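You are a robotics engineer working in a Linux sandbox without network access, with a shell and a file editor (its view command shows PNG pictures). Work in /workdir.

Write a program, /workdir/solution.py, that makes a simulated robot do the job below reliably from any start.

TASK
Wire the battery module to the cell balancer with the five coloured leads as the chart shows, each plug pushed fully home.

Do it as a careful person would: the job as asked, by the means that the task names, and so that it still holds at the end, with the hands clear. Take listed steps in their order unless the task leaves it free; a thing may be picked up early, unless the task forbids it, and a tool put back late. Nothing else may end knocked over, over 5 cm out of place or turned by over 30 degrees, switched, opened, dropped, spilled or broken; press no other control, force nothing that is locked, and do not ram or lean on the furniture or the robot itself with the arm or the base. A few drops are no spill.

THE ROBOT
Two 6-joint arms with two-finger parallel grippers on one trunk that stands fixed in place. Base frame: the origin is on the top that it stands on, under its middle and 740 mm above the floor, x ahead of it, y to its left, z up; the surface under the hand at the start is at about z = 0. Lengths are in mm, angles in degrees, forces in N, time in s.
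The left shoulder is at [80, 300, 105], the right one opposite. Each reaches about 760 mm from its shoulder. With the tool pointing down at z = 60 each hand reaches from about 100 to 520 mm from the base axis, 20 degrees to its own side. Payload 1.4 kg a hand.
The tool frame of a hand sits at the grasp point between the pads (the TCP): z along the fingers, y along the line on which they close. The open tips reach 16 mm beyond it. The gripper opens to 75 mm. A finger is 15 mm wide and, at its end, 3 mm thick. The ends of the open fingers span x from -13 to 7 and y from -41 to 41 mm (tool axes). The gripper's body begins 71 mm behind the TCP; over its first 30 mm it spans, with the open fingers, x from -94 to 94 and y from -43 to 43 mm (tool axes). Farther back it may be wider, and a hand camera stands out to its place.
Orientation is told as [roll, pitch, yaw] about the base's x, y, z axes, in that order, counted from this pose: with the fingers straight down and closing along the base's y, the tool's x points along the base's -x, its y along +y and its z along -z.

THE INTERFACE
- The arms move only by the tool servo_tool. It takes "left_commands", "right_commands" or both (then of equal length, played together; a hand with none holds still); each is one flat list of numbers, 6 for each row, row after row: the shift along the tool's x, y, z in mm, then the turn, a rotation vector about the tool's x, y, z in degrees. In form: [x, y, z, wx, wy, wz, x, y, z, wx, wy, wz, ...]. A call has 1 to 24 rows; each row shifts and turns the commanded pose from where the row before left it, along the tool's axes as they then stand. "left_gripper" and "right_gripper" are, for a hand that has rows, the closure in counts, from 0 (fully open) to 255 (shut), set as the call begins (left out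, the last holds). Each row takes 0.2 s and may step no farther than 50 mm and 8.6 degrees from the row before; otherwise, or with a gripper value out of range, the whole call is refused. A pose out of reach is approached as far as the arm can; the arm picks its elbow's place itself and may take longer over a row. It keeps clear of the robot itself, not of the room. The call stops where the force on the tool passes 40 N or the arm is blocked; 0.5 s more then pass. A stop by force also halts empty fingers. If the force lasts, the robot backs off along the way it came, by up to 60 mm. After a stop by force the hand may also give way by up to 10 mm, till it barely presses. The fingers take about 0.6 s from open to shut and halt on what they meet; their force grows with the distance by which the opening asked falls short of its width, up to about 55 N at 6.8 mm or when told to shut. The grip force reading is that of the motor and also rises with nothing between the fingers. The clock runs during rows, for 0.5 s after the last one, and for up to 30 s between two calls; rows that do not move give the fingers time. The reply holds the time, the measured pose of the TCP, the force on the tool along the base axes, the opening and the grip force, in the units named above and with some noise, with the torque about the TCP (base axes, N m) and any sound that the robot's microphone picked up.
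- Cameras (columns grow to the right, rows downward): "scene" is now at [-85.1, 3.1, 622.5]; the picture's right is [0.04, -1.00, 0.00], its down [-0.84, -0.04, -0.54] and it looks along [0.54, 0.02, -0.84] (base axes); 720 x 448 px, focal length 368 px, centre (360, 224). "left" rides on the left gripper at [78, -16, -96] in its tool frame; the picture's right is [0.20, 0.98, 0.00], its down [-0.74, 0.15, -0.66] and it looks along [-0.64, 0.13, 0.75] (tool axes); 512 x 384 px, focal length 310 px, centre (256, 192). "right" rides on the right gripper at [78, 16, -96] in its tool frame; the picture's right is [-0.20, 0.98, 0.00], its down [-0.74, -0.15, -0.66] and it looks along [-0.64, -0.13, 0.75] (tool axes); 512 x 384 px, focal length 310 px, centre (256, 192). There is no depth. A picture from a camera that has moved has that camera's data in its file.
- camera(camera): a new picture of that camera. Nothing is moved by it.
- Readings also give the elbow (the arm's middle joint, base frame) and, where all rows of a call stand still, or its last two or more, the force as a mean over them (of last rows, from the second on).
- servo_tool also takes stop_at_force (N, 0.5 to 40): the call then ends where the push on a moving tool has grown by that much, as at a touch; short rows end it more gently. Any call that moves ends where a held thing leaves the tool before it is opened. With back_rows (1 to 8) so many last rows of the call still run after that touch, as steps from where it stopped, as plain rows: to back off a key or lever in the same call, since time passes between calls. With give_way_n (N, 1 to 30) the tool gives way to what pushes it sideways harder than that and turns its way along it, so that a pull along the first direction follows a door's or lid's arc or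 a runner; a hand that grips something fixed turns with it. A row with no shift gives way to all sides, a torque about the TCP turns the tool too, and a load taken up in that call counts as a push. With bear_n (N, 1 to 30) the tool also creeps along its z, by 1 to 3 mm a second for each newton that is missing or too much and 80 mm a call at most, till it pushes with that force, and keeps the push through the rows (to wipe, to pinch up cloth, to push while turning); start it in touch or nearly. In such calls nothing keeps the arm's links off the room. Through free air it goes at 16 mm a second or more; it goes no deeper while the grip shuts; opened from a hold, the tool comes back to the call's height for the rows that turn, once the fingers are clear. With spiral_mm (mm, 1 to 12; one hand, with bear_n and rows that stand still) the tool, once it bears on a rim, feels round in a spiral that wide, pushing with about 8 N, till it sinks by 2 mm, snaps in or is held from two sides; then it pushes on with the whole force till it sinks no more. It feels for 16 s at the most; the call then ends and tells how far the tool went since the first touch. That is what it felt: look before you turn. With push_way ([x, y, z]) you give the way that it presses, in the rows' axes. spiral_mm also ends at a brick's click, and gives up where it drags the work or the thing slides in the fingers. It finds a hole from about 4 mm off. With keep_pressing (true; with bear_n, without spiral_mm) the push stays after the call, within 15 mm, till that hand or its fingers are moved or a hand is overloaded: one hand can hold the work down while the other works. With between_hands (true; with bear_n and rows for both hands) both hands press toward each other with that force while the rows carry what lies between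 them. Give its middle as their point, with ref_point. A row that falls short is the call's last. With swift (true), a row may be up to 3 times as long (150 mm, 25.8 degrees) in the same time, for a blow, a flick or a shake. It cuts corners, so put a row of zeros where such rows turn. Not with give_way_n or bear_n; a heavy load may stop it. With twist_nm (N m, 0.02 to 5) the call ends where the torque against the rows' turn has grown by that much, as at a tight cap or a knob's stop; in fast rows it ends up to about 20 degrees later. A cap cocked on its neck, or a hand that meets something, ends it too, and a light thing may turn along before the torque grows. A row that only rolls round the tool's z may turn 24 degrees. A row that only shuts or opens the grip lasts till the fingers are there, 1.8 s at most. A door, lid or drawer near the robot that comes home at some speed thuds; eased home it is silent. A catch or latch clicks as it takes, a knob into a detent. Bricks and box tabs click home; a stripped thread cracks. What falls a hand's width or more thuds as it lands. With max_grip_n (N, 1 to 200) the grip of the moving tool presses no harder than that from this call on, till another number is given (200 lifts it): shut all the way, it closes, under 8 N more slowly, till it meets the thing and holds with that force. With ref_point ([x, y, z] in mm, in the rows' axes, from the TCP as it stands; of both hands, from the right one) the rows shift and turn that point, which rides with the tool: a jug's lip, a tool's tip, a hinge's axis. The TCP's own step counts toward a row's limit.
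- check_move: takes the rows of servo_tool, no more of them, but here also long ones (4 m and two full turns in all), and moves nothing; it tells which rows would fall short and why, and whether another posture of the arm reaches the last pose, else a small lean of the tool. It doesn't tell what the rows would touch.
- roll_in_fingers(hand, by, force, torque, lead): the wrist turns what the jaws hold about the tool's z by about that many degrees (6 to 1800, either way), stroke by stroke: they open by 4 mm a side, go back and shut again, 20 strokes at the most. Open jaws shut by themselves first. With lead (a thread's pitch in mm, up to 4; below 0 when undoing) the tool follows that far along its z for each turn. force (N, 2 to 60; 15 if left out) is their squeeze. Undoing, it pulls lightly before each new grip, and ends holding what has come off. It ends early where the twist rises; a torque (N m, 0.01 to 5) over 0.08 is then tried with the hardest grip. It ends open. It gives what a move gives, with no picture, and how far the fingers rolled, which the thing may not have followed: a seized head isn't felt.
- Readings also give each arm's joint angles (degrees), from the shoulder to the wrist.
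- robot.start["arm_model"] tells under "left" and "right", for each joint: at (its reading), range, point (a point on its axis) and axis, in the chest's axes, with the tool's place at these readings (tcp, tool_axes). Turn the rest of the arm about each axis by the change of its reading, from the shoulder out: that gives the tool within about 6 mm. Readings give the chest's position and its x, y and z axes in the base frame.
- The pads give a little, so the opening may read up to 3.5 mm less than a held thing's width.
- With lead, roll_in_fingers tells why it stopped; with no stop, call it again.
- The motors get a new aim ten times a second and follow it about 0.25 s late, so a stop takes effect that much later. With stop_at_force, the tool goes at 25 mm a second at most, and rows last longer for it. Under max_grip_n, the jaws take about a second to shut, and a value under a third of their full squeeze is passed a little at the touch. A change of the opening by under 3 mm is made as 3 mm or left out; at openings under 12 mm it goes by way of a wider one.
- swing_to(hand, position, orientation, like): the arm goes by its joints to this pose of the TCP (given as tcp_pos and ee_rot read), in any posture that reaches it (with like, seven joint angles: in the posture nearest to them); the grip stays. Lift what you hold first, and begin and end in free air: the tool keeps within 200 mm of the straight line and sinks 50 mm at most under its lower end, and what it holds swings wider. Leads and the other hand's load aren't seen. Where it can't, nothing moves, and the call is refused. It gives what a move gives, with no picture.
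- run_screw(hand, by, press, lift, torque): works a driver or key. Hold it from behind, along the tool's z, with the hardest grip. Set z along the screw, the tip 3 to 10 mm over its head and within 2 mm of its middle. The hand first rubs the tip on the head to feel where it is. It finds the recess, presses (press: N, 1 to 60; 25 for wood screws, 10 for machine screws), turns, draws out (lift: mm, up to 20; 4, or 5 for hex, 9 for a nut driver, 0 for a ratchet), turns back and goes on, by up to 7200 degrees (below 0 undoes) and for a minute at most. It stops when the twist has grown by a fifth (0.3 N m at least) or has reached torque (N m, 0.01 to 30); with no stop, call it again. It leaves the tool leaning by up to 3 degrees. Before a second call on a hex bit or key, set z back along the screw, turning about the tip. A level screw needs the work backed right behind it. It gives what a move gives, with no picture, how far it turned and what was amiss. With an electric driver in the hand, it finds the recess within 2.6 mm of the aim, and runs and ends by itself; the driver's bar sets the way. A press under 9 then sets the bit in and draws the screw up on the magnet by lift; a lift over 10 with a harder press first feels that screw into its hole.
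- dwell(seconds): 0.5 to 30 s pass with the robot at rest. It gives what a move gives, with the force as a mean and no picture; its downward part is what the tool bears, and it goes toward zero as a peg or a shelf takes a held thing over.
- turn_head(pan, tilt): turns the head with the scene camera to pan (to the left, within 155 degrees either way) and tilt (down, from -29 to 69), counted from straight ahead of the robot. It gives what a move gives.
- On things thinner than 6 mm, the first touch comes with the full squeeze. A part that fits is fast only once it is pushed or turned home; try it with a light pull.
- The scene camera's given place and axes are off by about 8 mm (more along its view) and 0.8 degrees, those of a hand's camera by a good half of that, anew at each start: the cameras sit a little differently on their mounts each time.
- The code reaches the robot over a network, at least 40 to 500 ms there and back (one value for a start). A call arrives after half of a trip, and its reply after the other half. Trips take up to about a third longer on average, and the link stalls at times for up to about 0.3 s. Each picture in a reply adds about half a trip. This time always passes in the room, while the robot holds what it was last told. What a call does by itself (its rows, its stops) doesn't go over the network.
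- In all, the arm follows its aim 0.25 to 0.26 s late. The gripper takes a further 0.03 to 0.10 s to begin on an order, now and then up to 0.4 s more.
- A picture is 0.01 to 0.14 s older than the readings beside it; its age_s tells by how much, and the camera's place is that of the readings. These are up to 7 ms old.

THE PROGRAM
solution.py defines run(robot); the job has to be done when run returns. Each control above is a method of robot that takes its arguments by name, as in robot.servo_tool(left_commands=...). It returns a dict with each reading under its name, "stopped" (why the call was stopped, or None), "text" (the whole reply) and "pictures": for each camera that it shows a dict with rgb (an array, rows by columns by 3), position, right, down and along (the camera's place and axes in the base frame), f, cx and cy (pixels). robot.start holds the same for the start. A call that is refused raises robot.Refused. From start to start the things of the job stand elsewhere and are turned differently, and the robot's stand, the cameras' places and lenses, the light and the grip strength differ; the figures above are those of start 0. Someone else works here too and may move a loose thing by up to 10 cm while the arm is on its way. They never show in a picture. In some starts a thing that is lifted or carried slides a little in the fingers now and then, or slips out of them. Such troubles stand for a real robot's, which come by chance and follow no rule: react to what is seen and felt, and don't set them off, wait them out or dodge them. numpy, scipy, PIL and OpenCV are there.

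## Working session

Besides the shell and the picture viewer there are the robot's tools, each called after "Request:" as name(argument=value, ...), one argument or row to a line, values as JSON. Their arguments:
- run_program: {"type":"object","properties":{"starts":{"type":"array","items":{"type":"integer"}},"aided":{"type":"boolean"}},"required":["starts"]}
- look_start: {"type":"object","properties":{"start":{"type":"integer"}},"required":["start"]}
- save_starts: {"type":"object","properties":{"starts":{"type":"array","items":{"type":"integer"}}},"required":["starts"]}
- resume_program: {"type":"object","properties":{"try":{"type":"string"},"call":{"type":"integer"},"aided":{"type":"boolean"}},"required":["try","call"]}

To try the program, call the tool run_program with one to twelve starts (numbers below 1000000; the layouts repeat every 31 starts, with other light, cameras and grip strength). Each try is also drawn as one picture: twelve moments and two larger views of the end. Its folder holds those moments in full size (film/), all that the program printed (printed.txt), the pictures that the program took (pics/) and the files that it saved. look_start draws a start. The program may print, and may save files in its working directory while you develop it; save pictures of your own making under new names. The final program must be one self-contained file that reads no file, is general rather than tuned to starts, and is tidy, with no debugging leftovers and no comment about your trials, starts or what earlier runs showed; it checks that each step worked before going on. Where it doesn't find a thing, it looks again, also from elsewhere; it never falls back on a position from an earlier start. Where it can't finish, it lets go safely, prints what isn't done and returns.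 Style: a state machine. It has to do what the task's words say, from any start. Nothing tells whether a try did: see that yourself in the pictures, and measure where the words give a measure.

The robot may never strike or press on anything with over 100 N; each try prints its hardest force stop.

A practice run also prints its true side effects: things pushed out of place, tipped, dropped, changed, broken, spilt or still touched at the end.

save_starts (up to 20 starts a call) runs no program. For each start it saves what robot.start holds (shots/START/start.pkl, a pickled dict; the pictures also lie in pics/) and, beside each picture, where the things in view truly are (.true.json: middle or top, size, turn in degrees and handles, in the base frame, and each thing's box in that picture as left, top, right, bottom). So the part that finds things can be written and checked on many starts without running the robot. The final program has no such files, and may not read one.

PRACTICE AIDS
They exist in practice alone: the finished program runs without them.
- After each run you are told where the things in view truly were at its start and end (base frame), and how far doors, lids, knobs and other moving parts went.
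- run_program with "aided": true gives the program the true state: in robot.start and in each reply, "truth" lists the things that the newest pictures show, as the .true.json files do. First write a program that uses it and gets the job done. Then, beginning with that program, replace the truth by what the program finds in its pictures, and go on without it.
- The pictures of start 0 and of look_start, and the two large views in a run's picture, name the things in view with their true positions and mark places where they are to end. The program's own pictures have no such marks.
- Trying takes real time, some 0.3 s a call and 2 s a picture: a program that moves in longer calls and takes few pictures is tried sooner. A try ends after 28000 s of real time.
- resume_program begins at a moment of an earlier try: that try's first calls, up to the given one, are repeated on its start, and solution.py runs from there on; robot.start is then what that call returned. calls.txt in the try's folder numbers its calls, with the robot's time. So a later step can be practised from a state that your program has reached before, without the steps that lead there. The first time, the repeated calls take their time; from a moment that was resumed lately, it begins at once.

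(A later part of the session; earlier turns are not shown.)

```bash
cd /workdir && sed -n 520,700p src/e_job.py; cat src/d_motion.py
```

```text
            for depth in (-9, -4):
                self.look_at_socket()
                arm.creep(self.pin(), self.tool_at(depth, *aim))
            arm.creep(self.pin(), self.tool_at(0, *aim), self.tool_at(8, *aim))
            if self.feel_hole(aim):
                return self.push_home
        raise Setback("the pin didn't find the hole")

    def feel_hole(self, aim):
        """Whether the pin is in: it sinks further as the push grows, or it won't come out. If not, it has been drawn back."""
        arm, depths = self.arm, []
        for force in PROBES:
            self.push(8 + force / 2, (force, 0, 0), *aim)
            depths.append(self.tip()[0])
            if arm.leans_on_something() and depths[0] < SURELY_IN:
                raise Setback("the hand touches a box")
            if depths[0] < DEPTH_ON_RIM:
                break
        if arm.heard_snap or depths[0] > SURELY_IN + 2 or (depths[-1] - depths[0] > GIVE and depths[-1] > SURELY_IN):
            return True
        arm.move(self.tool_at(min(depths[0], 3) - 11, *np.clip(self.tip()[1:], -2.5, 2.5)), free=False)
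        if self.tip()[0] > depths[0] - 2:
            return True
        self.world.plug_base = self.world.plug_base @ pose(0.7 * np.clip(DEPTH_ON_RIM - depths[0], -5, 5) * X)
        return False

    def push_home(self):
        """Push harder step by step until the plug snaps in, and then once more."""
        most = np.inf
        for force, aside, up in PUSHES:
            force, snapped = min(force, most), self.arm.heard_snap
            if not self.push(min(PIN + 3, self.tip()[0] + 5), (force, aside, up)):
                if self.tip()[0] < 5:
                    raise Setback("the push was stopped, and the pin has come out")
                break
            if snapped or self.arm.leans_on_something():
                break
            most = force + MOST_FELT - self.arm.felt()
        return self.let_go

    def let_go(self):
        arm, world, task = self.arm, self.world, self.task
        world.holder = None
        world.seated[task.box].add(self.planner.rows[task.colour])
        if not arm.heard_snap:
            print(f"The {task.colour} plug hasn't snapped into the {task.box} yet.")
            self.planner.stuck.append((task.colour, task.box))
            self.planner.failed_pushes.append(task)
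            self.setbacks += 1
        if task.box == "module":
            world.belief.loosen("module", (1.5, 1, 0.012))
        for _ in range(2):
            arm.relax()
        arm.grip(closure_for(RELEASE_WIDTH))
        inward, _, up = (self.socket() @ rolled(task.lean))[:3, :3].T
        off = shifted(arm.tool(), 20 * up - 6 * inward)
        arm.move(off, arm.raised(shifted(off, -20 * inward), 45))
        self.park(arm.hand)
        return self.survey

    def regrip(self):
        """Take a new hold of a plug that isn't home."""
        arm, world, task = self.arm, self.world, self.task

        def at_plug(rise, plug):
            return plug @ rolled(task.lean) @ pose(rise * Z) @ inv(held(task.pitch))

        self.at_socket = True
        arm.travel(arm.solve(at_plug(35, self.socket() @ pose(-25 * X))), PICK_WIDTH)
        view, _ = self.look(arm.hand)
        gap = world.plug_gap(view, task.colour, self.socket())
        if gap is None and any(isinstance(other, Pressing) for other in self.planner.failures_in(task.colour, task.box)):
            self.unseat(task.colour, task.box)
        if gap is None:
            raise Setback("the plug can't be made out in its socket")
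        plug = self.socket() @ pose(-gap * X)
        arm.run_up(at_plug(20, plug), -(plug @ rolled(task.lean))[:3, 2], FINGER_TIP)
        for rise in (9, 0):
            arm.creep(FINGER_TIP, at_plug(rise, plug))
        self.close_on_plug()
        self.unseat(task.colour, task.box)
        if gap < SNAP_GAP:
            self.planner.failed_pushes.append(task)
        arm.heard_snap = gap < SNAP_GAP
        self.push(PIN - gap + 4, (22 if arm.heard_snap else 10, 0, 0))
        return self.push_home

    def unseat(self, colour, box):
        self.world.seated[box].discard(self.planner.rows[colour])
        self.planner.stuck = [other for other in self.planner.stuck if other != (colour, box)]

    def gaps_in(self, box):
        """For each colour, how far its plug stands out of a box in the pictures that show it; nothing if no hand can look."""
        world, gaps = self.world, []
        for arm in sorted(self.arms.values(), key=lambda arm: -arm.side * world.box(box)[1, 3]):
            for aside in (35, -35, 0) if len(gaps) < 2 else ():
                view = self.go_and_look(arm.hand, world.box(box) @ pose((-45, aside, 135), tool_attitude(STEEP_PITCH)))
                if view:
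                    gaps.append([world.plug_gap(view, colour, self.planner.socket(colour, box)) for colour in COLOURS])
            self.park(arm.hand)
        return {colour: [gap for gap in seen if gap is not None] for colour, seen in zip(COLOURS, zip(*gaps))}

    def inspect(self):
        """Look at every plug once more, since work on one lead may have pulled at another."""
        planner = self.planner
        for box in BOXES:
            for colour, gaps in self.gaps_in(box).items():
                pressings = sum(isinstance(task, Pressing) for task in planner.failures_in(colour, box))
                if (np.median(gaps) if gaps else SNAP_GAP) > min(HOME_GAP * (1 + pressings), SNAP_GAP + 0.1):
                    print(f"The {colour} plug doesn't look home in the {box}.")
                    planner.stuck.append((colour, box))
        self.setbacks += bool(planner.stuck)
        return self.survey if planner.stuck else None

    # ---- getting out of trouble

    def recover(self):
        if not self.task:
            for hand in HANDS:
                self.arms[hand].relax()
                self.park(hand)
            return self.survey if self.planner else self.study_bench
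        self.arm.relax()
        holding = self.world.holder and self.arm.width() > 3
        if holding and isinstance(self.trouble, HeldBack) and not (self.has_shed or self.at_socket):
            return self.shed
        (self.planner.failed_pushes if self.at_socket else self.planner.failed_holds).append(self.task)
        if holding:
            depth, *offset = self.tip()
            return self.let_go if depth > 5 and norm(offset) < 5 else self.set_down
        self.world.holder = None
        return self.withdraw

    def set_down(self):
        """Lay the plug on an open place or, if the hand is caught, back where it was."""
        arm, task = self.arm, self.task
        caught = isinstance(self.trouble, HeldBack) and not self.at_socket
        places = [] if caught else self.planner.open_places(Loose(task.colour, task.place, self.top), [arm.hand])
        place = next(iter(places), task.place)
        spot = upright(*place[:2, 3], heading_of(place), PLUG_RADIUS) @ (self.planner.way_to_take(arm, place) or [grip_on_plug(PITCH)])[0]
        with contextlib.suppress(Setback):
            if self.tip()[0] > -10:
                arm.move(shifted(arm.tool(), -15 * self.socket()[:3, 0]), free=False)
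            arm.move(arm.raised(arm.tool(), max(CARRY_HEIGHT - arm.tool()[2, 3], 0)), free=False)
            arm.travel(arm.solve(shifted(spot, 50 * Z)))
        below = shifted(arm.tool(), (spot[2, 3] + 1 - arm.tool()[2, 3]) * Z)
        self.world.holder = None
        if arm.reaches(below, PICK_WIDTH, 0) is not None:
            arm.move(below, free=False)
        return self.withdraw

    def withdraw(self):
        arm = self.arm
        arm.grip(closure_for(PICK_WIDTH))
        if arm.tool()[2, 3] < 90:
            arm.move(arm.raised(arm.tool(), 95 - arm.tool()[2, 3]))
        self.park(arm.hand)
        return self.survey

    def give_up(self):
        self.world.holder = None
        for hand, arm in self.arms.items():
            with contextlib.suppress(Setback, self.robot.Refused):
                arm.grip(closure_for(PICK_WIDTH))
                self.park(hand)


def run(robot):
    Job(robot).run()
# ---------------------------------------------------------------- motion

SHUT = 255


class Setback(Exception):
    """A step did not work."""


class HeldBack(Setback):
    """A lead keeps the hand from following."""


def closure_for(width):
    return int(round((74.9 - width) * 3.39))


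class Arm:
    """One arm. Its joints are springs with friction: each trails its aim by some slack, and bends under load."""
    SLACK = radians([0.25, 0.47, 0.55, 0.7, 0.48, 0.3])
    STIFFNESS = 1000.0 * np.array([80, 80, 80, 10, 10, 10])
    MOST_BEND = radians(27)
    LEAST_ELBOW, LEAST_REACH = radians(18), 260
    DETOURS = ((45, 0), (90, 0), (0, 170), (45, 170), (100, 190), (-50, 190))
    RUN_UP, MOST_LAG, MOST_TUG = radians(0.5), 22, 38
    STEERING_WEIGHT = np.array([1, 1, 1, 15, 15, 15.0])
    ROW_SHIFT, ROW_TURN, ROWS_PER_CALL = 45, radians(8), 24

    def __init__(self, world, hand):
        self.world, self.hand, self.chain = world, hand, world.chains[hand]
        self.side = 1 if hand == "left" else -1
        self.aim, self.slack, self.way = self.joints(), self.SLACK.copy(), np.zeros(6)
        self.heard_snap = False

    def joints(self):
        return self.world.joints(self.hand)

    def tool(self, q=None):
        return self.world.tool(self.hand, q)

    def width(self):
        return self.world.width(self.hand)

    def solve(self, target, seed=None, margin=radians(1.5)):
        return self.chain.solve(target, seed, margin, self.world.belief[self.hand + " joints"])

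    def parked(self):
        bearing = self.side * radians(55)
        return self.solve(upright(60, self.side * 300, bearing) @ pose((230, 0, 170), tool_attitude(radians(25))))

    def clearance(self, q, width):
        """The least gap between the hand, with what it holds, and the boxes, their plugs or the robot's own stand."""
        points = hand_points(self.hand, round(width))
        if self.world.holder == self.hand:
            points = np.vstack([points, apply(self.world.plug(), plug_points())])
        points = apply(self.tool(q), points)
        gaps = [box_gap(BOXES[name], frame, points).min() for name, frame in self.world.boxes().items()]
        gaps += [box_gap(plate, upright(*place, 0), points).min() for plate, place in PLATES]
        for frame in self.world.seated_plugs():
            local = apply(inv(frame), points)
            gaps.append(norm(local - np.outer(np.clip(local[:, 0], -BARREL, 0), X), axis=1).min() - PLUG_RADIUS + 3)
        return min(gaps + [(norm(points[:, None, :2] - POSTS, axis=-1) - POST_RADII).min()])

    def reaches(self, target, width, gap=6):
        """A posture for a pose that is well within reach and clear of things, or None."""
        q = self.solve(target, margin=radians(4))
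        return q if q is not None and q[2] > self.LEAST_ELBOW and self.clearance(q, width) > gap else None

    def rows_between(self, a, b):
        step = inv(self.chain.forward(a)) @ self.chain.forward(b)
        return max(norm(step[:3, 3]) / self.ROW_SHIFT, norm(turn_of(step[:3, :3])) / self.ROW_TURN)

    def line(self, a, b):
        """Joint angles that ease the tool from one posture to another, straight except where that leads too near the shoulder."""
        axis = self.chain.points[0] * (1, 1, 0)
        start, end = (self.tool(q)[:3, 3] - axis for q in (a, b))
        least = min(self.LEAST_REACH, norm(start[:2]), norm(end[:2]))
        path = []
        for share in np.linspace(0, 1, int(1.6 * self.rows_between(a, b)) + 3)[1:-1]:
            share = share * share * (3 - 2 * share)
            q, place = a + share * (b - a), start + share * (end - start)
            place[:2] *= max(1, least / norm(place[:2]))
            even = self.solve(pose(axis + place, self.tool(q)[:3, :3]), q, 0)
            path.append(q if even is None else even)
        return path + [b]

    def raised(self, tool, rise, seed=None):
        """A pose above the given one, drawn toward the shoulder as far as the arm's length asks for."""
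        homeward = (self.chain.points[0] - tool[:3, 3]) * (1, 1, 0)
        for length in (0, 15, 30, 50):
            target = shifted(tool, rise * Z + length * homeward / norm(homeward))
            q = self.solve(target, self.joints() if seed is None else seed)
            if q is not None and q[2] > self.LEAST_ELBOW:
                break
        return target

    def path(self, stops):
        return [q for a, b in itertools.pairwise([self.joints()] + stops) for q in self.line(a, b)]

    def detours(self, q):
        """Ways out of a posture, by rising and drawing back from the boxes, each with its length."""
        tool, back = self.tool(q), -self.world.box("balancer")[:3, 0]
        yield 0, []
        for length, height in self.DETOURS:
            place = self.raised(shifted(tool, length * back), max(height - tool[2, 3], 0), q)
            via = self.solve(place, q)
            if via is not None and distance(place, tool) > 10:
                yield distance(place, tool), [via]

    def route(self, goal, width):
        """A path to the goal: the shortest that keeps well clear of things, else the one that keeps clearest, or None."""
        ends = (self.joints(), goal)
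        gaps = [self.clearance(q, width) for q in ends]
        best, widest = None, min(gaps + [4]) - 3
        for (_, first), (_, last) in sorted(itertools.product(*map(self.detours, ends)), key=lambda pair: pair[0][0] + pair[1][0]):
            path = self.path(first + last + [goal])
            along = np.linspace(0, len(path) - 1, len(path))
            wanted = np.minimum(18, np.minimum(gaps[0] - 2 + 1.5 * along, gaps[1] - 2 + 1.5 * along[::-1]))
            met = np.array([self.clearance(q, width) for q in path])
            if all(met > wanted):
                return path
            if met.min() > widest:
                best, widest = path, met.min()
        return best

    def send(self, aims, closure=None):
        """Command a row of aims, then rest for a moment. Tells whether the robot played it all."""
        rows = []
        for a, b in itertools.pairwise([self.aim] + aims):
            frames = [self.chain.forward(q) for q in np.linspace(a, b, int(1.05 * self.rows_between(a, b)) + 2)]
            steps = [inv(here) @ there for here, there in itertools.pairwise(frames)]
            rows += [np.r_[step[:3, 3], np.degrees(turn_of(step[:3, :3]))] for step in steps]
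            self.aim = b
        rows.append(np.zeros(6))
        for first in range(0, len(rows), self.ROWS_PER_CALL):
            order = {self.hand + "_commands": np.ravel(rows[first:first + self.ROWS_PER_CALL]).tolist()}
            if closure is not None:
                order[self.hand + "_gripper"] = closure
            reply = self.world.readings = self.world.robot.servo_tool(**order)
            self.heard_snap |= "snap" in str(reply.get("heard"))
            if reply["stopped"] or "out of reach" in reply["text"]:
                self.aim, self.way = self.joints(), np.zeros(6)
                return False
        return True

    def follow(self, path, closure=None, free=True):
        """Move along a path, leading each joint by its slack; in free air, learn from where the joints end up."""
        mark, way_before = self.joints(), self.way
        lead, aims = self.aim - mark if free else self.way * self.slack, []
        for q in path:
            moves = np.abs(q - mark) > radians(0.06)
            self.way, mark = np.where(moves, np.sign(q - mark), self.way), np.where(moves, q, mark)
            lead = np.where(moves, self.way * self.slack, lead)
            aims.append(q + lead)
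        if not self.send(aims, closure):
            raise Setback("the arm was stopped")
        if free:
            if distance(self.tool(), self.tool(path[-1])) > self.MOST_LAG:
                raise HeldBack("the hand is held back")
            short = path[-1] - self.joints()
            turned = (self.way * way_before < 0) & (len(path) < 4)
            self.slack = np.clip(self.slack + 0.2 * turned * self.way * short, 0.6 * self.SLACK, 1.5 * self.SLACK)
            self.aim = self.aim - short + np.clip(0.4 * short, -radians(0.15), radians(0.15))

    def near(self, target, seed=None):
        q = self.solve(target, self.joints() if seed is None else seed, 0)
        if q is None:
            raise Setback("a pose is out of reach")
        return q

    def move(self, *targets, closure=None, free=True):
        self.follow(self.path([self.near(target) for target in targets]), closure, free=free)

    def travel(self, goal, width=None):
        path = None if goal is None else self.route(goal, width or self.width())
        if path is None:
            raise Setback("there is no clear way")
        if self.world.holder == self.hand:
            self.tug(path)
        else:
            self.follow(path, width and closure_for(width))

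    def tug(self, path):
        """Follow a path with a lead in the hand, piece by piece, so as to stop before the lead is pulled hard."""
        for first in range(0, len(path), 2):
            piece = path[first:first + 2]
            self.follow(piece, free=False)
            if distance(self.tool(), self.tool(piece[-1])) > self.MOST_TUG:
                raise HeldBack("the lead is caught")

    def steering(self, q, point):
        """How each joint shifts a point of the tool and turns the tool, the turn weighted as a length."""
        return self.chain.jacobian(q + self.world.belief[self.hand + " joints"], point) * self.STEERING_WEIGHT[:, None]

    def run_up(self, target, onward, point):
        """Go to a pose in such a way that the joints can creep on from there, and steer a little, without turning back."""
        q = self.near(target)
        steering = self.steering(q, point)
        wishes = [20 * onward] + [5 * onward + 1.5 * side * across for across in null_space([onward]).T for side in (-1, 1)]
        way = min(grid(*[(-1, 1)] * 6), key=lambda way: sum(nnls(steering * way, np.r_[wish, 0, 0, 0])[1] for wish in wishes))
        self.follow(self.path([q - way * self.RUN_UP]) + [q - share * way * self.RUN_UP for share in (1, 0.5, 0)])

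    def creep(self, point, *targets):
        """Bring a point of the tool exactly to its places, in small steps for which no joint turns back through its slack."""
        q, path = self.joints(), []
        self.aim = q + self.way * self.slack
        for target in targets:
            start, length = q, distance(self.tool(q), target)
            for _ in range(2):
                tool, steering = self.tool(q), self.steering(q, point)
                wish = np.r_[apply(target, point) - apply(tool, point), turn_of(target[:3, :3] @ tool[:3, :3].T)] * self.STEERING_WEIGHT
                q = start + self.way * nnls(steering * self.way, wish + steering @ (q - start))[0]
            path += list(np.linspace(start, q, int(length / 3) + 2)[1:])
        if not self.send([q + self.way * self.slack for q in path]):
            raise Setback("the arm was stopped")

    def felt(self):
        return norm(self.world.readings[self.hand + "_contact_force"])

    def leans_on_something(self):
        """A push with the pin leaves hardly any torque about the grasp point; a touch with the hand's body does."""
        return norm(self.world.readings[self.hand + "_wrist_torque"]) > 1.3

    def grip(self, closure):
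        self.send([self.aim] * 3, closure)

    def bend(self, q, force, point):
        """How far the joints' aims have to lie ahead for a point of the tool to push with this force."""
        return self.steering(q, point)[:3].T @ force / self.STIFFNESS

    def share_allowed(self, q, bend):
        """How many times a bend fits into what the joints can take."""
        room = np.where(bend > 0, self.chain.limits[:, 1] - q, q - self.chain.limits[:, 0]) - radians(2)
        return (np.clip(room, 0, self.MOST_BEND) / (np.abs(bend) + 1e-9)).min()

    def strength(self, q, way, point):
        """The greatest force with which a point of the tool can push that way."""
        return self.share_allowed(q, self.bend(q, way, point))

    def push(self, target, force, point):
        """Hold the tool at a pose while a point of it pushes. Tells whether that went without a stop."""
        q, now = self.near(target), self.joints()
        bend = q + self.way * self.slack + self.bend(q, force, point) - now
        return self.send([now + bend * min(1, self.share_allowed(now, bend))])

    def relax(self):
        self.send([self.joints()])
        self.way = np.zeros(6)
```

```bash
cd /workdir && cat src/b_sight.py
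```

```text
# ---------------------------------------------------------------- sight

GAMMA, BLUR_GAMMA = 2.2, 1.5
CHART_BEHIND = 265
TABLE_COLOUR = np.array([0.555, 1.0, 0.8], np.float32)
# Hue and strength of the leads in the plane (red, blue) from which the table's colour is taken out.
LEAD_TINTS = {"red": (0.02, 2.2), "yellow": (-0.44, 3.0), "white": (0.49, 3.0), "blue": (1.57, 1.5)}

# Points of an outline, the way along it and out of it, and the colour channel and its outward slope there.
Outline = namedtuple("Outline", "points along outward channel slope")
Sighting = namedtuple("Sighting", "merit frame")


def ramp(values, zero, one):
    return np.clip((values - zero) / (one - zero), 0, 1)


def sample(image, pixels):
    flat = pixels.reshape(-1, 2).astype(np.float32)
    rows = np.resize(flat, (len(flat) // 1024 + 1, 1024, 2))
    values = cv2.remap(image, rows, None, cv2.INTER_LINEAR).reshape(-1, *image.shape[2:])
    return values[:len(flat)].reshape(pixels.shape[:-1] + image.shape[2:])


def outline_part(points, along, outward, channel, slope):
    count = len(points)
    return Outline(np.asarray(points, float), np.broadcast_to(along, (count, 3)), np.broadcast_to(outward, (count, 3)),
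                   np.full(count, channel), np.full(count, slope))


def joined(parts):
    return Outline(*map(np.concatenate, zip(*parts)))


def ring(centre, radius, count, channel, slope):
    angles = (np.arange(count) + 0.5) * 2 * np.pi / count
    outward = np.outer(np.cos(angles), Y) + np.outer(np.sin(angles), Z)
    return outline_part(centre + radius * outward, np.cross(X, outward), outward, channel, slope)


def selected(outline, mask):
    return Outline(*(field[mask] for field in outline))


def face_outline(box, free_rows):
    shade = 1 if box.light_face else -1
    across, up = np.linspace(-0.47, 0.47, 30) * box.width, np.linspace(0.08, 0.92, 10) * box.face_top
    parts = [outline_part(grid(0, across, FOOT), Y, -Z, "green", 1),
             outline_part(grid(0, across[::2], box.face_top), Y, Z, "light", 1)]
    parts += [outline_part(grid(0, side * box.width / 2, up), Z, side * Y, "light", -shade) for side in (-1, 1)]
    parts += [ring(socket_in_box(row)[:3, 3], DISC_RADIUS, 20, "light", shade) for row in ROWS]
    parts += [ring(socket_in_box(row)[:3, 3], HOLE_RADIUS, 8, "light", 1) for row in free_rows]
    return joined(parts)


def finger_outline(width):
    """The silhouette of the wide open fingers as the hand's camera sees it."""
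    back = np.arange(1.5, 57, 1.5)
    thickness = np.interp(back, FINGER_STATIONS, FINGER_THICKNESS)
    breadth = np.interp(back, FINGER_STATIONS, FINGER_BREADTH)
    parts = []
    for side in (-1, 1):
        inner = np.c_[0 * back, np.full(len(back), side * width / 2), -back]
        for points, outward in ((inner + np.outer(thickness, side * Y), side * Y), ((inner - np.outer(breadth, X))[back < 45], -X),
                                (grid(0, side * (width / 2 + np.array([0.7, 1.1, 1.5])), 0), Z)):
            points = on_finger(points)
            parts.append(outline_part(points, np.gradient(points, axis=0), outward, "light", 1))
    return joined(parts)


def plug_outline(colour, eye):
    """The silhouette of a barrel and its boot as seen from a point in the plug's frame."""
    bearing = np.arctan2(eye[2], eye[1])
    spread = np.arccos(min(1, PLUG_RADIUS / norm(eye[1:])))
    parts = []
    for x in (0, -BARREL):
        rim = ring(x * X, PLUG_RADIUS, 36, colour, -1)
        near_side = rim.outward @ eye > PLUG_RADIUS
        end_seen = eye[0] > 0 if x == 0 else eye[0] < -BARREL
        toward_cable = np.abs(rim.outward @ (0, np.cos(bearing), np.sin(bearing))) > 0.88
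        way = np.tile(X if x == 0 else -X, (36, 1))
        oblique = norm(eye[1:]) > 0.5 * abs(eye[0])
        parts.append(selected(rim._replace(outward=way if oblique else rim.outward),
                              (near_side != end_seen) & ~(toward_cable & ((x < 0) or oblique))))
    for angle in (bearing - spread, bearing + spread):
        outward = np.array([0, np.cos(angle), np.sin(angle)])
        parts.append(outline_part(grid(np.linspace(2 - BARREL, -2, 10), 0, 0) + PLUG_RADIUS * outward, X, outward, colour, -1))
    return joined(parts)


class Belief:
    """Named blocks of numbers with one joint Gaussian spread."""

    def __init__(self):
        self.slots, self.mean, self.cov = {}, np.zeros(0), np.zeros((0, 0))

    def __getitem__(self, name):
        return self.mean[self.slots[name]]

    def reset(self, name, sigma, mean=0):
        if name not in self.slots:
            self.slots[name] = len(self.mean) + np.arange(len(sigma))
            self.mean, self.cov = np.pad(self.mean, (0, len(sigma))), np.pad(self.cov, (0, len(sigma)))
        slot = self.slots[name]
        self.mean[slot], self.cov[slot], self.cov[:, slot] = mean, 0, 0
        self.loosen(name, sigma)

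    def loosen(self, name, sigma):
        self.cov[self.slots[name], self.slots[name]] += np.square(sigma)


class View:
    """One picture, its colour channels, and where its camera stood according to the belief."""

    def __init__(self, picture, blocks, camera, tool=None):
        self.blocks, self.camera, self.tool = blocks, camera, tool
        self.focal, self.centre = picture["f"], np.array([picture["cx"], picture["cy"]]) - 0.5
        rgb = cv2.GaussianBlur(picture["rgb"].astype(np.float32), (0, 0), 0.7)
        table = rgb[(rgb[..., 1] > 1.3 * rgb[..., 0]) & (rgb[..., 1] > 1.05 * rgb[..., 2]) & (rgb[..., 1] > 70)]
        rgb *= TABLE_COLOUR / (np.median(table, 0) if len(table) > 3000 else 135 * TABLE_COLOUR)
        self.blend, self.linear = rgb ** BLUR_GAMMA, rgb ** GAMMA
        r, g, b = np.moveaxis(rgb, -1, 0)
        total = r + g + b + 0.3
        light, green = np.log(total / 3 + 0.08), 4 * (g - 0.7 * r - 0.3 * b) / total
        self.channels = {
            "light": light, "green": green,
            "red": 2 * (r - np.maximum(g, b)) / total,
            "yellow": 2.5 * (np.minimum(r, g) - b) / total,
            "blue": 3 * (b - np.maximum(r, g)) / total,
            "white": np.log(rgb.min(-1) + 0.2),
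            "black": -0.5 * light - green,
        }
        self.free = np.zeros(r.shape, np.uint8)
        self.free[3:-3, 3:-3] = 1
        self.free_of_fixtures = self.free

    def likeness(self, name):
        """How much each pixel looks like a surface of that colour, from 0 to 1."""
        channel, zero, one = {"green": ("green", 0.2, 0.4), "white": ("white", -0.1, 0.25),
                              "blue": ("blue", 0, 0.4), "black": ("light", -0.2, -0.5)}[name]
        return ramp(self.channels[channel], zero, one)

    def project(self, points, frame=np.eye(4)):
        local = apply(inv(self.camera()) @ frame, points)
        return np.where(local[..., 2:] > 1, local[..., :2] / np.maximum(local[..., 2:], 1) * self.focal + self.centre, -99)

    def cover(self, points, frame=np.eye(4), margin=3):
        """Mark the convex hull of some points as hiding what lies behind it."""
        local = apply(inv(self.camera()) @ frame, points)
        pixels = self.project(np.asarray(points)[local[:, 2] > 10], frame)
        if len(pixels) > 2:
            hull = cv2.convexHull(np.round(pixels).astype(np.int32))
            cv2.fillConvexPoly(self.free, hull, 0)
            cv2.polylines(self.free, [hull], True, 0, max(1, 2 * margin))

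    def shows(self, points, frame=np.eye(4)):
        return sample(self.free, self.project(points, frame)) > 0

    def trace(self, outline, frame):
        """Where an outline falls in the picture, and its outward normals there."""
        pixels = self.project(outline.points, frame)
        along = self.project(outline.points + 0.3 * outline.along, frame) - pixels
        normals = along[:, ::-1] * (1, -1) / (norm(along, axis=1, keepdims=True) + 1e-9)
        outward = self.project(outline.points + 0.3 * outline.outward, frame) - pixels
        return pixels, normals * np.sign((outward * normals).sum(1, keepdims=True))

    def edges(self, outline, pixels, normals, reach):
        """The offset of the best edge along each normal, and whether there is one.

        A colour channel picks the edge. Plain contrast then places it, since the channels favour one side of a blurred edge.
        """
        steps = np.arange(-reach - 2.5, reach + 2.51, 0.5)
        probes = pixels[:, None] + normals[:, None] * steps[:, None]
        values, colours = np.zeros(probes.shape[:2]), sample(self.blend, probes)
        for name in set(outline.channel):
            values[outline.channel == name] = sample(self.channels[name], probes[outline.channel == name])
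        slopes, steps = (values[:, 2:] - values[:, :-2]) * outline.slope[:, None], steps[1:-1]
        contrast, each = norm(colours[:, 2:] - colours[:, :-2], axis=-1), np.arange(len(pixels))
        chosen = np.argmax((slopes * np.exp(-0.5 * (steps / reach) ** 2))[:, 4:-4], 1) + 4
        peak = np.argmax(contrast * (np.abs(np.arange(len(steps)) - chosen[:, None]) <= 3) * (slopes > 0), 1).clip(1, len(steps) - 2)
        a, b, c = (contrast[each, peak + k] for k in (-1, 0, 1))
        fine = np.clip(0.25 * (a - c) / np.minimum(a - 2 * b + c, -1e-6), -0.25, 0.25)
        return steps[peak] + fine, (b >= a) & (b >= c) & (slopes[each, chosen] > 0.03)

    def edge_directions(self, names):
        fields = []
        for name in names:
            smooth = cv2.GaussianBlur(self.channels[name], (0, 0), 1.3)
            slope = np.dstack([cv2.Sobel(smooth, -1, 1, 0), cv2.Sobel(smooth, -1, 0, 1)]) / 8
            fields.append(slope / np.sqrt((slope ** 2).sum(-1, keepdims=True) + 0.02 ** 2))
        return np.array(fields)


class Fit:
    """Corrects the belief so that an outline, carried by a believed frame, lies on the edges of a picture."""

    def __init__(self, belief, view, outline, frame, blocks):
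        self.belief, self.view, self.outline, self.frame = belief, view, outline, frame
        self.slots = np.concatenate([belief.slots[name] for name in view.blocks + blocks])
        self.prior, self.cov = belief.mean.copy(), belief.cov[np.ix_(self.slots, self.slots)]
        self.hits, self.gain = 0.0, None

    def linearised(self):
        pixels, normals = self.view.trace(self.outline, self.frame())
        columns = []
        for slot in self.slots:
            self.belief.mean[slot] += 1e-4
            columns.append((self.view.project(self.outline.points, self.frame()) - pixels) / 1e-4)
            self.belief.mean[slot] -= 1e-4
        return pixels, normals, np.stack(columns, -1)

    def step(self, jacobian, misses, weights):
        moved = (self.belief.mean - self.prior)[self.slots]
        weighted = jacobian.T * weights
        self.gain = inv(np.eye(len(self.slots)) + weighted @ jacobian @ self.cov)
        self.information = self.gain @ weighted @ jacobian
        pull = self.gain @ weighted @ (misses + jacobian @ moved)
        self.belief.mean = self.prior + self.belief.cov[:, self.slots] @ pull

    def search(self):
        """Try shifts of the outline, in several shapes that the belief allows, and adopt the best."""
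        pixels, normals, jacobian = self.linearised()
        values, vectors = np.linalg.eigh(self.cov)
        root = vectors * np.sqrt(np.maximum(values, 0))
        shift = jacobian.mean(0) @ root
        spread = norm(shift, axis=1)
        if spread.max() < 1.5:
            return
        modes, sizes, _ = np.linalg.svd(((jacobian - jacobian.mean(0)) @ root).reshape(-1, len(root)), full_matrices=False)
        levels = [np.linspace(-2, 2, min(7, 2 * int(size / len(pixels) ** 0.5 / 1.2) + 1) + 2)[1:-1] * 1.3 * size for size in sizes[:3]]
        du, dv = (np.arange(-int(s * 1.5 + 1), int(s * 1.5 + 2)) * 2 for s in np.minimum(spread, 22))
        penalty = 0.012 * ((du / spread[0]) ** 2 + (dv[:, None] / spread[1]) ** 2)
        names, channel = np.unique(self.outline.channel, return_inverse=True)
        fields = self.view.edge_directions(names)
        best, found = -np.inf, pixels
        for amounts in itertools.product(*levels):
            shape = pixels + (modes[:, :3] @ amounts).reshape(-1, 2)
            u, v = np.round(shape).astype(int).T
            met = fields[channel[:, None, None], np.clip(v[:, None, None] + dv[:, None], 0, fields.shape[1] - 1),
                         np.clip(u[:, None, None] + du, 0, fields.shape[2] - 1)]
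            score = np.einsum("nvuk,nk->vu", met, normals * self.outline.slope[:, None]) / len(shape) - penalty
            if score.max() > best:
                row, column = np.unravel_index(score.argmax(), score.shape)
                best, found = score.max(), shape + (du[column], dv[row])
        for _ in range(2):
            self.step(jacobian.reshape(-1, len(root)), (found - pixels).ravel(), np.full(pixels.size, 5 / len(pixels)))
            pixels, normals, jacobian = self.linearised()

    def run(self, least_hits):
        """Fit, and keep the result if at least that share of the outline has met an edge."""
        if len(self.outline.points) < 10:
            return False
        self.search()
        for reach in (4, 3, 2, 1.5, 1.5):
            pixels, normals, jacobian = self.linearised()
            misses, found = self.view.edges(self.outline, pixels, normals, reach)
            weights = found / (1 + (3 * misses / reach) ** 2) * min(4, 150 / len(pixels))
            self.step(np.einsum("nk,nkj->nj", normals, jacobian), misses, weights)
        self.hits = np.mean(found & (np.abs(misses) < 0.8))
        if self.hits < least_hits:
            self.belief.mean = self.prior
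            return False
        across = self.belief.cov[:, self.slots]
        cov = self.belief.cov - across @ self.information @ across.T
        self.belief.cov = (cov + cov.T) / 2
        return True


def search_box(view, box):
    """Roughly where a box stands, from the colours of its face, its top and the table before it."""
    across = np.linspace(-0.45, 0.45, 8) * box.width
    parts = [(grid(0, across, np.array([0.12, 0.85]) * box.face_top), "white" if box.light_face else "black", 1),
             (grid((15, 110), across, box.top), "blue" if box.light_face else "white", 1),
             (grid(0, (-0.58 * box.width, 0.58 * box.width), np.linspace(10, 90, 4)), "white" if box.light_face else "black", -0.4),
             (grid((15, 60, 110), (-0.58 * box.width, 0.58 * box.width), box.top), "blue" if box.light_face else "white", -0.4),
             (grid(-10, across, 0), "green", 1)]
    maps = {name: cv2.blur(view.likeness(name), (3, 3)) for _, name, _ in parts}
    places = grid(np.arange(240, 660, 8), np.arange(-400, 400, 8), 0)
    best = (-np.inf, None)
    for heading in radians(np.arange(-66, 67, 6)):
        score = sum(weight * sample(maps[name], view.project(places[:, None] + points @ turn(heading * Z).T)).mean(1)
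                    for points, name, weight in parts)
        if score.max() > best[0]:
            best = (score.max(), (*places[score.argmax(), :2], heading))
    return best[1] if best[0] > 1.5 else None


class TopView:
    """A part of the table as one picture shows it, drawn from straight above."""
    CELL = 2

    def __init__(self, view, boxes, low, high):
        self.view = view
        self.axes = [np.arange(a, b, self.CELL) for a, b in zip(low, high)]
        self.points = grid(*self.axes, PLUG_RADIUS).reshape(len(self.axes[0]), -1, 3)
        self.pixels = view.project(self.points)
        self.seen, self.shaded = view.shows(self.points), np.zeros(self.points.shape[:2], bool)
        for name, frame in boxes.items():
            self.seen &= ~hidden_by_box(BOXES[name], frame, view.camera()[:3, 3], self.points, 2)
            self.shaded |= box_gap(BOXES[name], frame, self.points) < 14
        self.table = sample(view.likeness("green"), self.pixels) * self.seen

    def layer(self, colour):
        """The share of each cell that a lead of that colour covers."""
        r, g, b = (sample(np.ascontiguousarray(self.view.linear[..., k]), self.pixels) for k in range(3))
        tint = r - g * TABLE_COLOUR[0] ** GAMMA + 1j * (b - g * TABLE_COLOUR[2] ** GAMMA)
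        if colour == "black":
            around = cv2.medianBlur(np.clip(np.where(self.seen, g, 1) * 128, 1, 255).astype(np.uint8), 19) / 128
            return ramp(g / around, 0.9, 0.3).astype(np.float32) * ramp(np.abs(tint), 0.5, 0.25) * self.seen
        hue, strength = LEAD_TINTS[colour]
        tolerance = 0.6 if colour == "blue" else 0.22
        return (ramp(np.abs(tint), 0.15, strength) * ramp(np.abs(np.angle(tint) - hue), 1.3 * tolerance, 0.7 * tolerance) * self.seen).astype(np.float32)

    def read(self, layer, points):
        return sample(layer, ((points[..., :2] - self.points[0, 0, :2]) / self.CELL)[..., ::-1])

    def clutter(self, points):
        return 1 - self.read(self.table, points).mean()

    def plugs(self, colour):
        """The plugs of one colour, best first: each a short thick bar with a cable at one end."""
        layer = self.layer(colour)
        offsets = grid(*[np.arange(-12, 13) * self.CELL] * 2).reshape(25, 25, 2)
        headings, scores = radians(np.arange(0, 180, 7.5)), []
        for heading in headings:
            along, aside = np.moveaxis(np.abs(offsets @ turn(heading * Z)[:2, :2]), -1, 0)
            barrel = ramp(along, 15, 13) * ramp(aside, 6, 4)
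            border = ramp(along, 23, 21) * ramp(aside, 15, 13) * np.where(along < 17, ramp(aside, 8, 10), ramp(aside, 4, 6))
            scores.append(cv2.filter2D(layer, -1, barrel / barrel.sum() - 1.3 * border / border.sum()))
        best, which = np.max(scores, 0), np.argmax(scores, 0)
        best *= (cv2.blur(self.table, (17, 17)) > 0.3) & ~(self.shaded & (colour == "black"))
        found = []
        while best.max() > 0.55 and len(found) < 4:
            cell = np.unravel_index(best.argmax(), best.shape)
            middle, heading = self.points[cell], headings[which[cell]]
            (ahead, _), (behind, way) = sorted((self.cable_behind(layer, middle, h), h) for h in (heading, heading - np.pi))
            merit = best[cell] + 0.5 * min(behind - ahead, 0.4) - 0.2
            if behind > 0.15 and merit > 0.5:
                found.append(Sighting(merit, upright(*middle[:2], way, PLUG_RADIUS) @ pose(BARREL / 2 * X)))
            along, aside = np.moveaxis(np.abs((self.points - middle) @ turn(heading * Z))[..., :2], -1, 0)
            best[(along < 30) & (aside < 10)] = 0
        return sorted(found, key=lambda sighting: -sighting.merit)

    def follow_cable(self, colour, start, hop=20):
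        """Frames on a cable from a point near it to its far end, each with the length so far. They point back along it."""
        cells = self.points[(self.layer(colour) > 0.25) & ~(self.shaded & (colour == "black")) & (norm(self.points - start, axis=-1) < 350)]
        cells = np.vstack([start, cells[::1 + len(cells) // 1500]])
        gaps = cdist(cells, cells)
        hops = np.where(gaps < hop, gaps + 1, 0)
        hops[0] = np.where(gaps[0] < 2 * hop, 2 * gaps[0] + 1, 0)
        lengths, before = dijkstra(hops, indices=0, return_predecessors=True)
        chain = [np.argmax(np.where(np.isfinite(lengths), lengths, 0))]
        while chain[0]:
            chain.insert(0, before[chain[0]])
        if len(chain) < 3:
            return []
        points = np.array([cells[gaps[k] < 6].mean(0) for k in chain])
        ways, lengths = -np.gradient(points, axis=0), np.cumsum(norm(np.diff(points, axis=0), axis=1))
        return [(length, upright(*point[:2], np.arctan2(way[1], way[0]), PLUG_RADIUS)) for length, point, way in zip(lengths, points[1:], ways[1:])]

    def shown_at(self, point):
        """Where a point above the table appears in this view."""
        eye = self.view.camera()[:3, 3]
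        return eye + (point - eye) * (eye[2] - PLUG_RADIUS) / (eye[2] - point[2])

    def cable_behind(self, layer, middle, heading):
        radii, angles = np.arange(18, 56, 3), heading + np.pi + np.linspace(-0.4, 0.4, 15)
        fan = middle[:2] + radii[:, None, None] * np.c_[np.cos(angles), np.sin(angles)]
        hidden = 1 - self.read(self.seen.astype(np.float32), fan)
        return np.maximum(self.read(layer, fan), 0.25 * hidden).max(1).mean()


def read_chart(view, balancer):
    """The row of each colour on the chart behind the boxes, from the top; None if its bars can't be made out."""
    plane = grid(CHART_BEHIND, np.arange(-300, 500, 2), np.arange(400, 40, -1)).reshape(400, 360, 3)
    channels = {colour: view.channels[colour] for colour in ("yellow", "blue", "red")}
    channels["black"] = -0.5 * view.channels["light"] - 2 * np.maximum(np.max(list(channels.values()), 0), 0)

    def bars(channel, pixels):
        strength = sample(channel, pixels)
        above_ground = strength[:, 12:-12] - np.maximum(strength[:, :-24], strength[:, 24:])
        return cv2.erode(cv2.blur(above_ground, (3, 5)), np.ones((45, 1)))

    slanted = [view.project(plane + slope * (plane[..., 1:2] - 100) * Z, balancer) for slope in np.linspace(-0.2, 0.2, 9)]
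    pixels = max(slanted, key=lambda pixels: sum(bars(channels[colour], pixels).max() for colour in ("yellow", "blue", "red")))
    column = bars(channels["yellow"], pixels).max(1).argmax()
    near = slice(max(column - 25, 0), column + 25)
    profiles = {colour: bars(channel, pixels)[near].max(0) for colour, channel in channels.items()}
    top = min(profile.argmax() for profile in profiles.values())
    pitch = np.diff(sorted(profile.argmax() for profile in profiles.values())).min()
    places = {colour: (profile.argmax() - top) / max(pitch, 1) for colour, profile in profiles.items()}
    faint = min(map(max, profiles.values())) < 0.15 or profiles["black"].max() < 0.3
    uneven = pitch < 20 or any(abs(place - round(place)) > 0.4 or place > 4.5 for place in places.values())
    if faint or uneven or pixels[column, 0, 1] < 0:
        return None
    rows = {colour: round(place) for colour, place in places.items()}
    borders = np.median(np.abs(np.diff(sample(view.channels["light"], pixels)[near], axis=1)), 0)[12:]
    free = [row for row in range(max(rows.values()) - 4, 5) if row not in rows.values()]
    rows["white"] = max(free, key=lambda row: borders[np.abs(np.arange(len(borders)) - top - row * pitch) < 8].sum())
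    return {colour: row - min(rows.values()) for colour, row in rows.items()}
```

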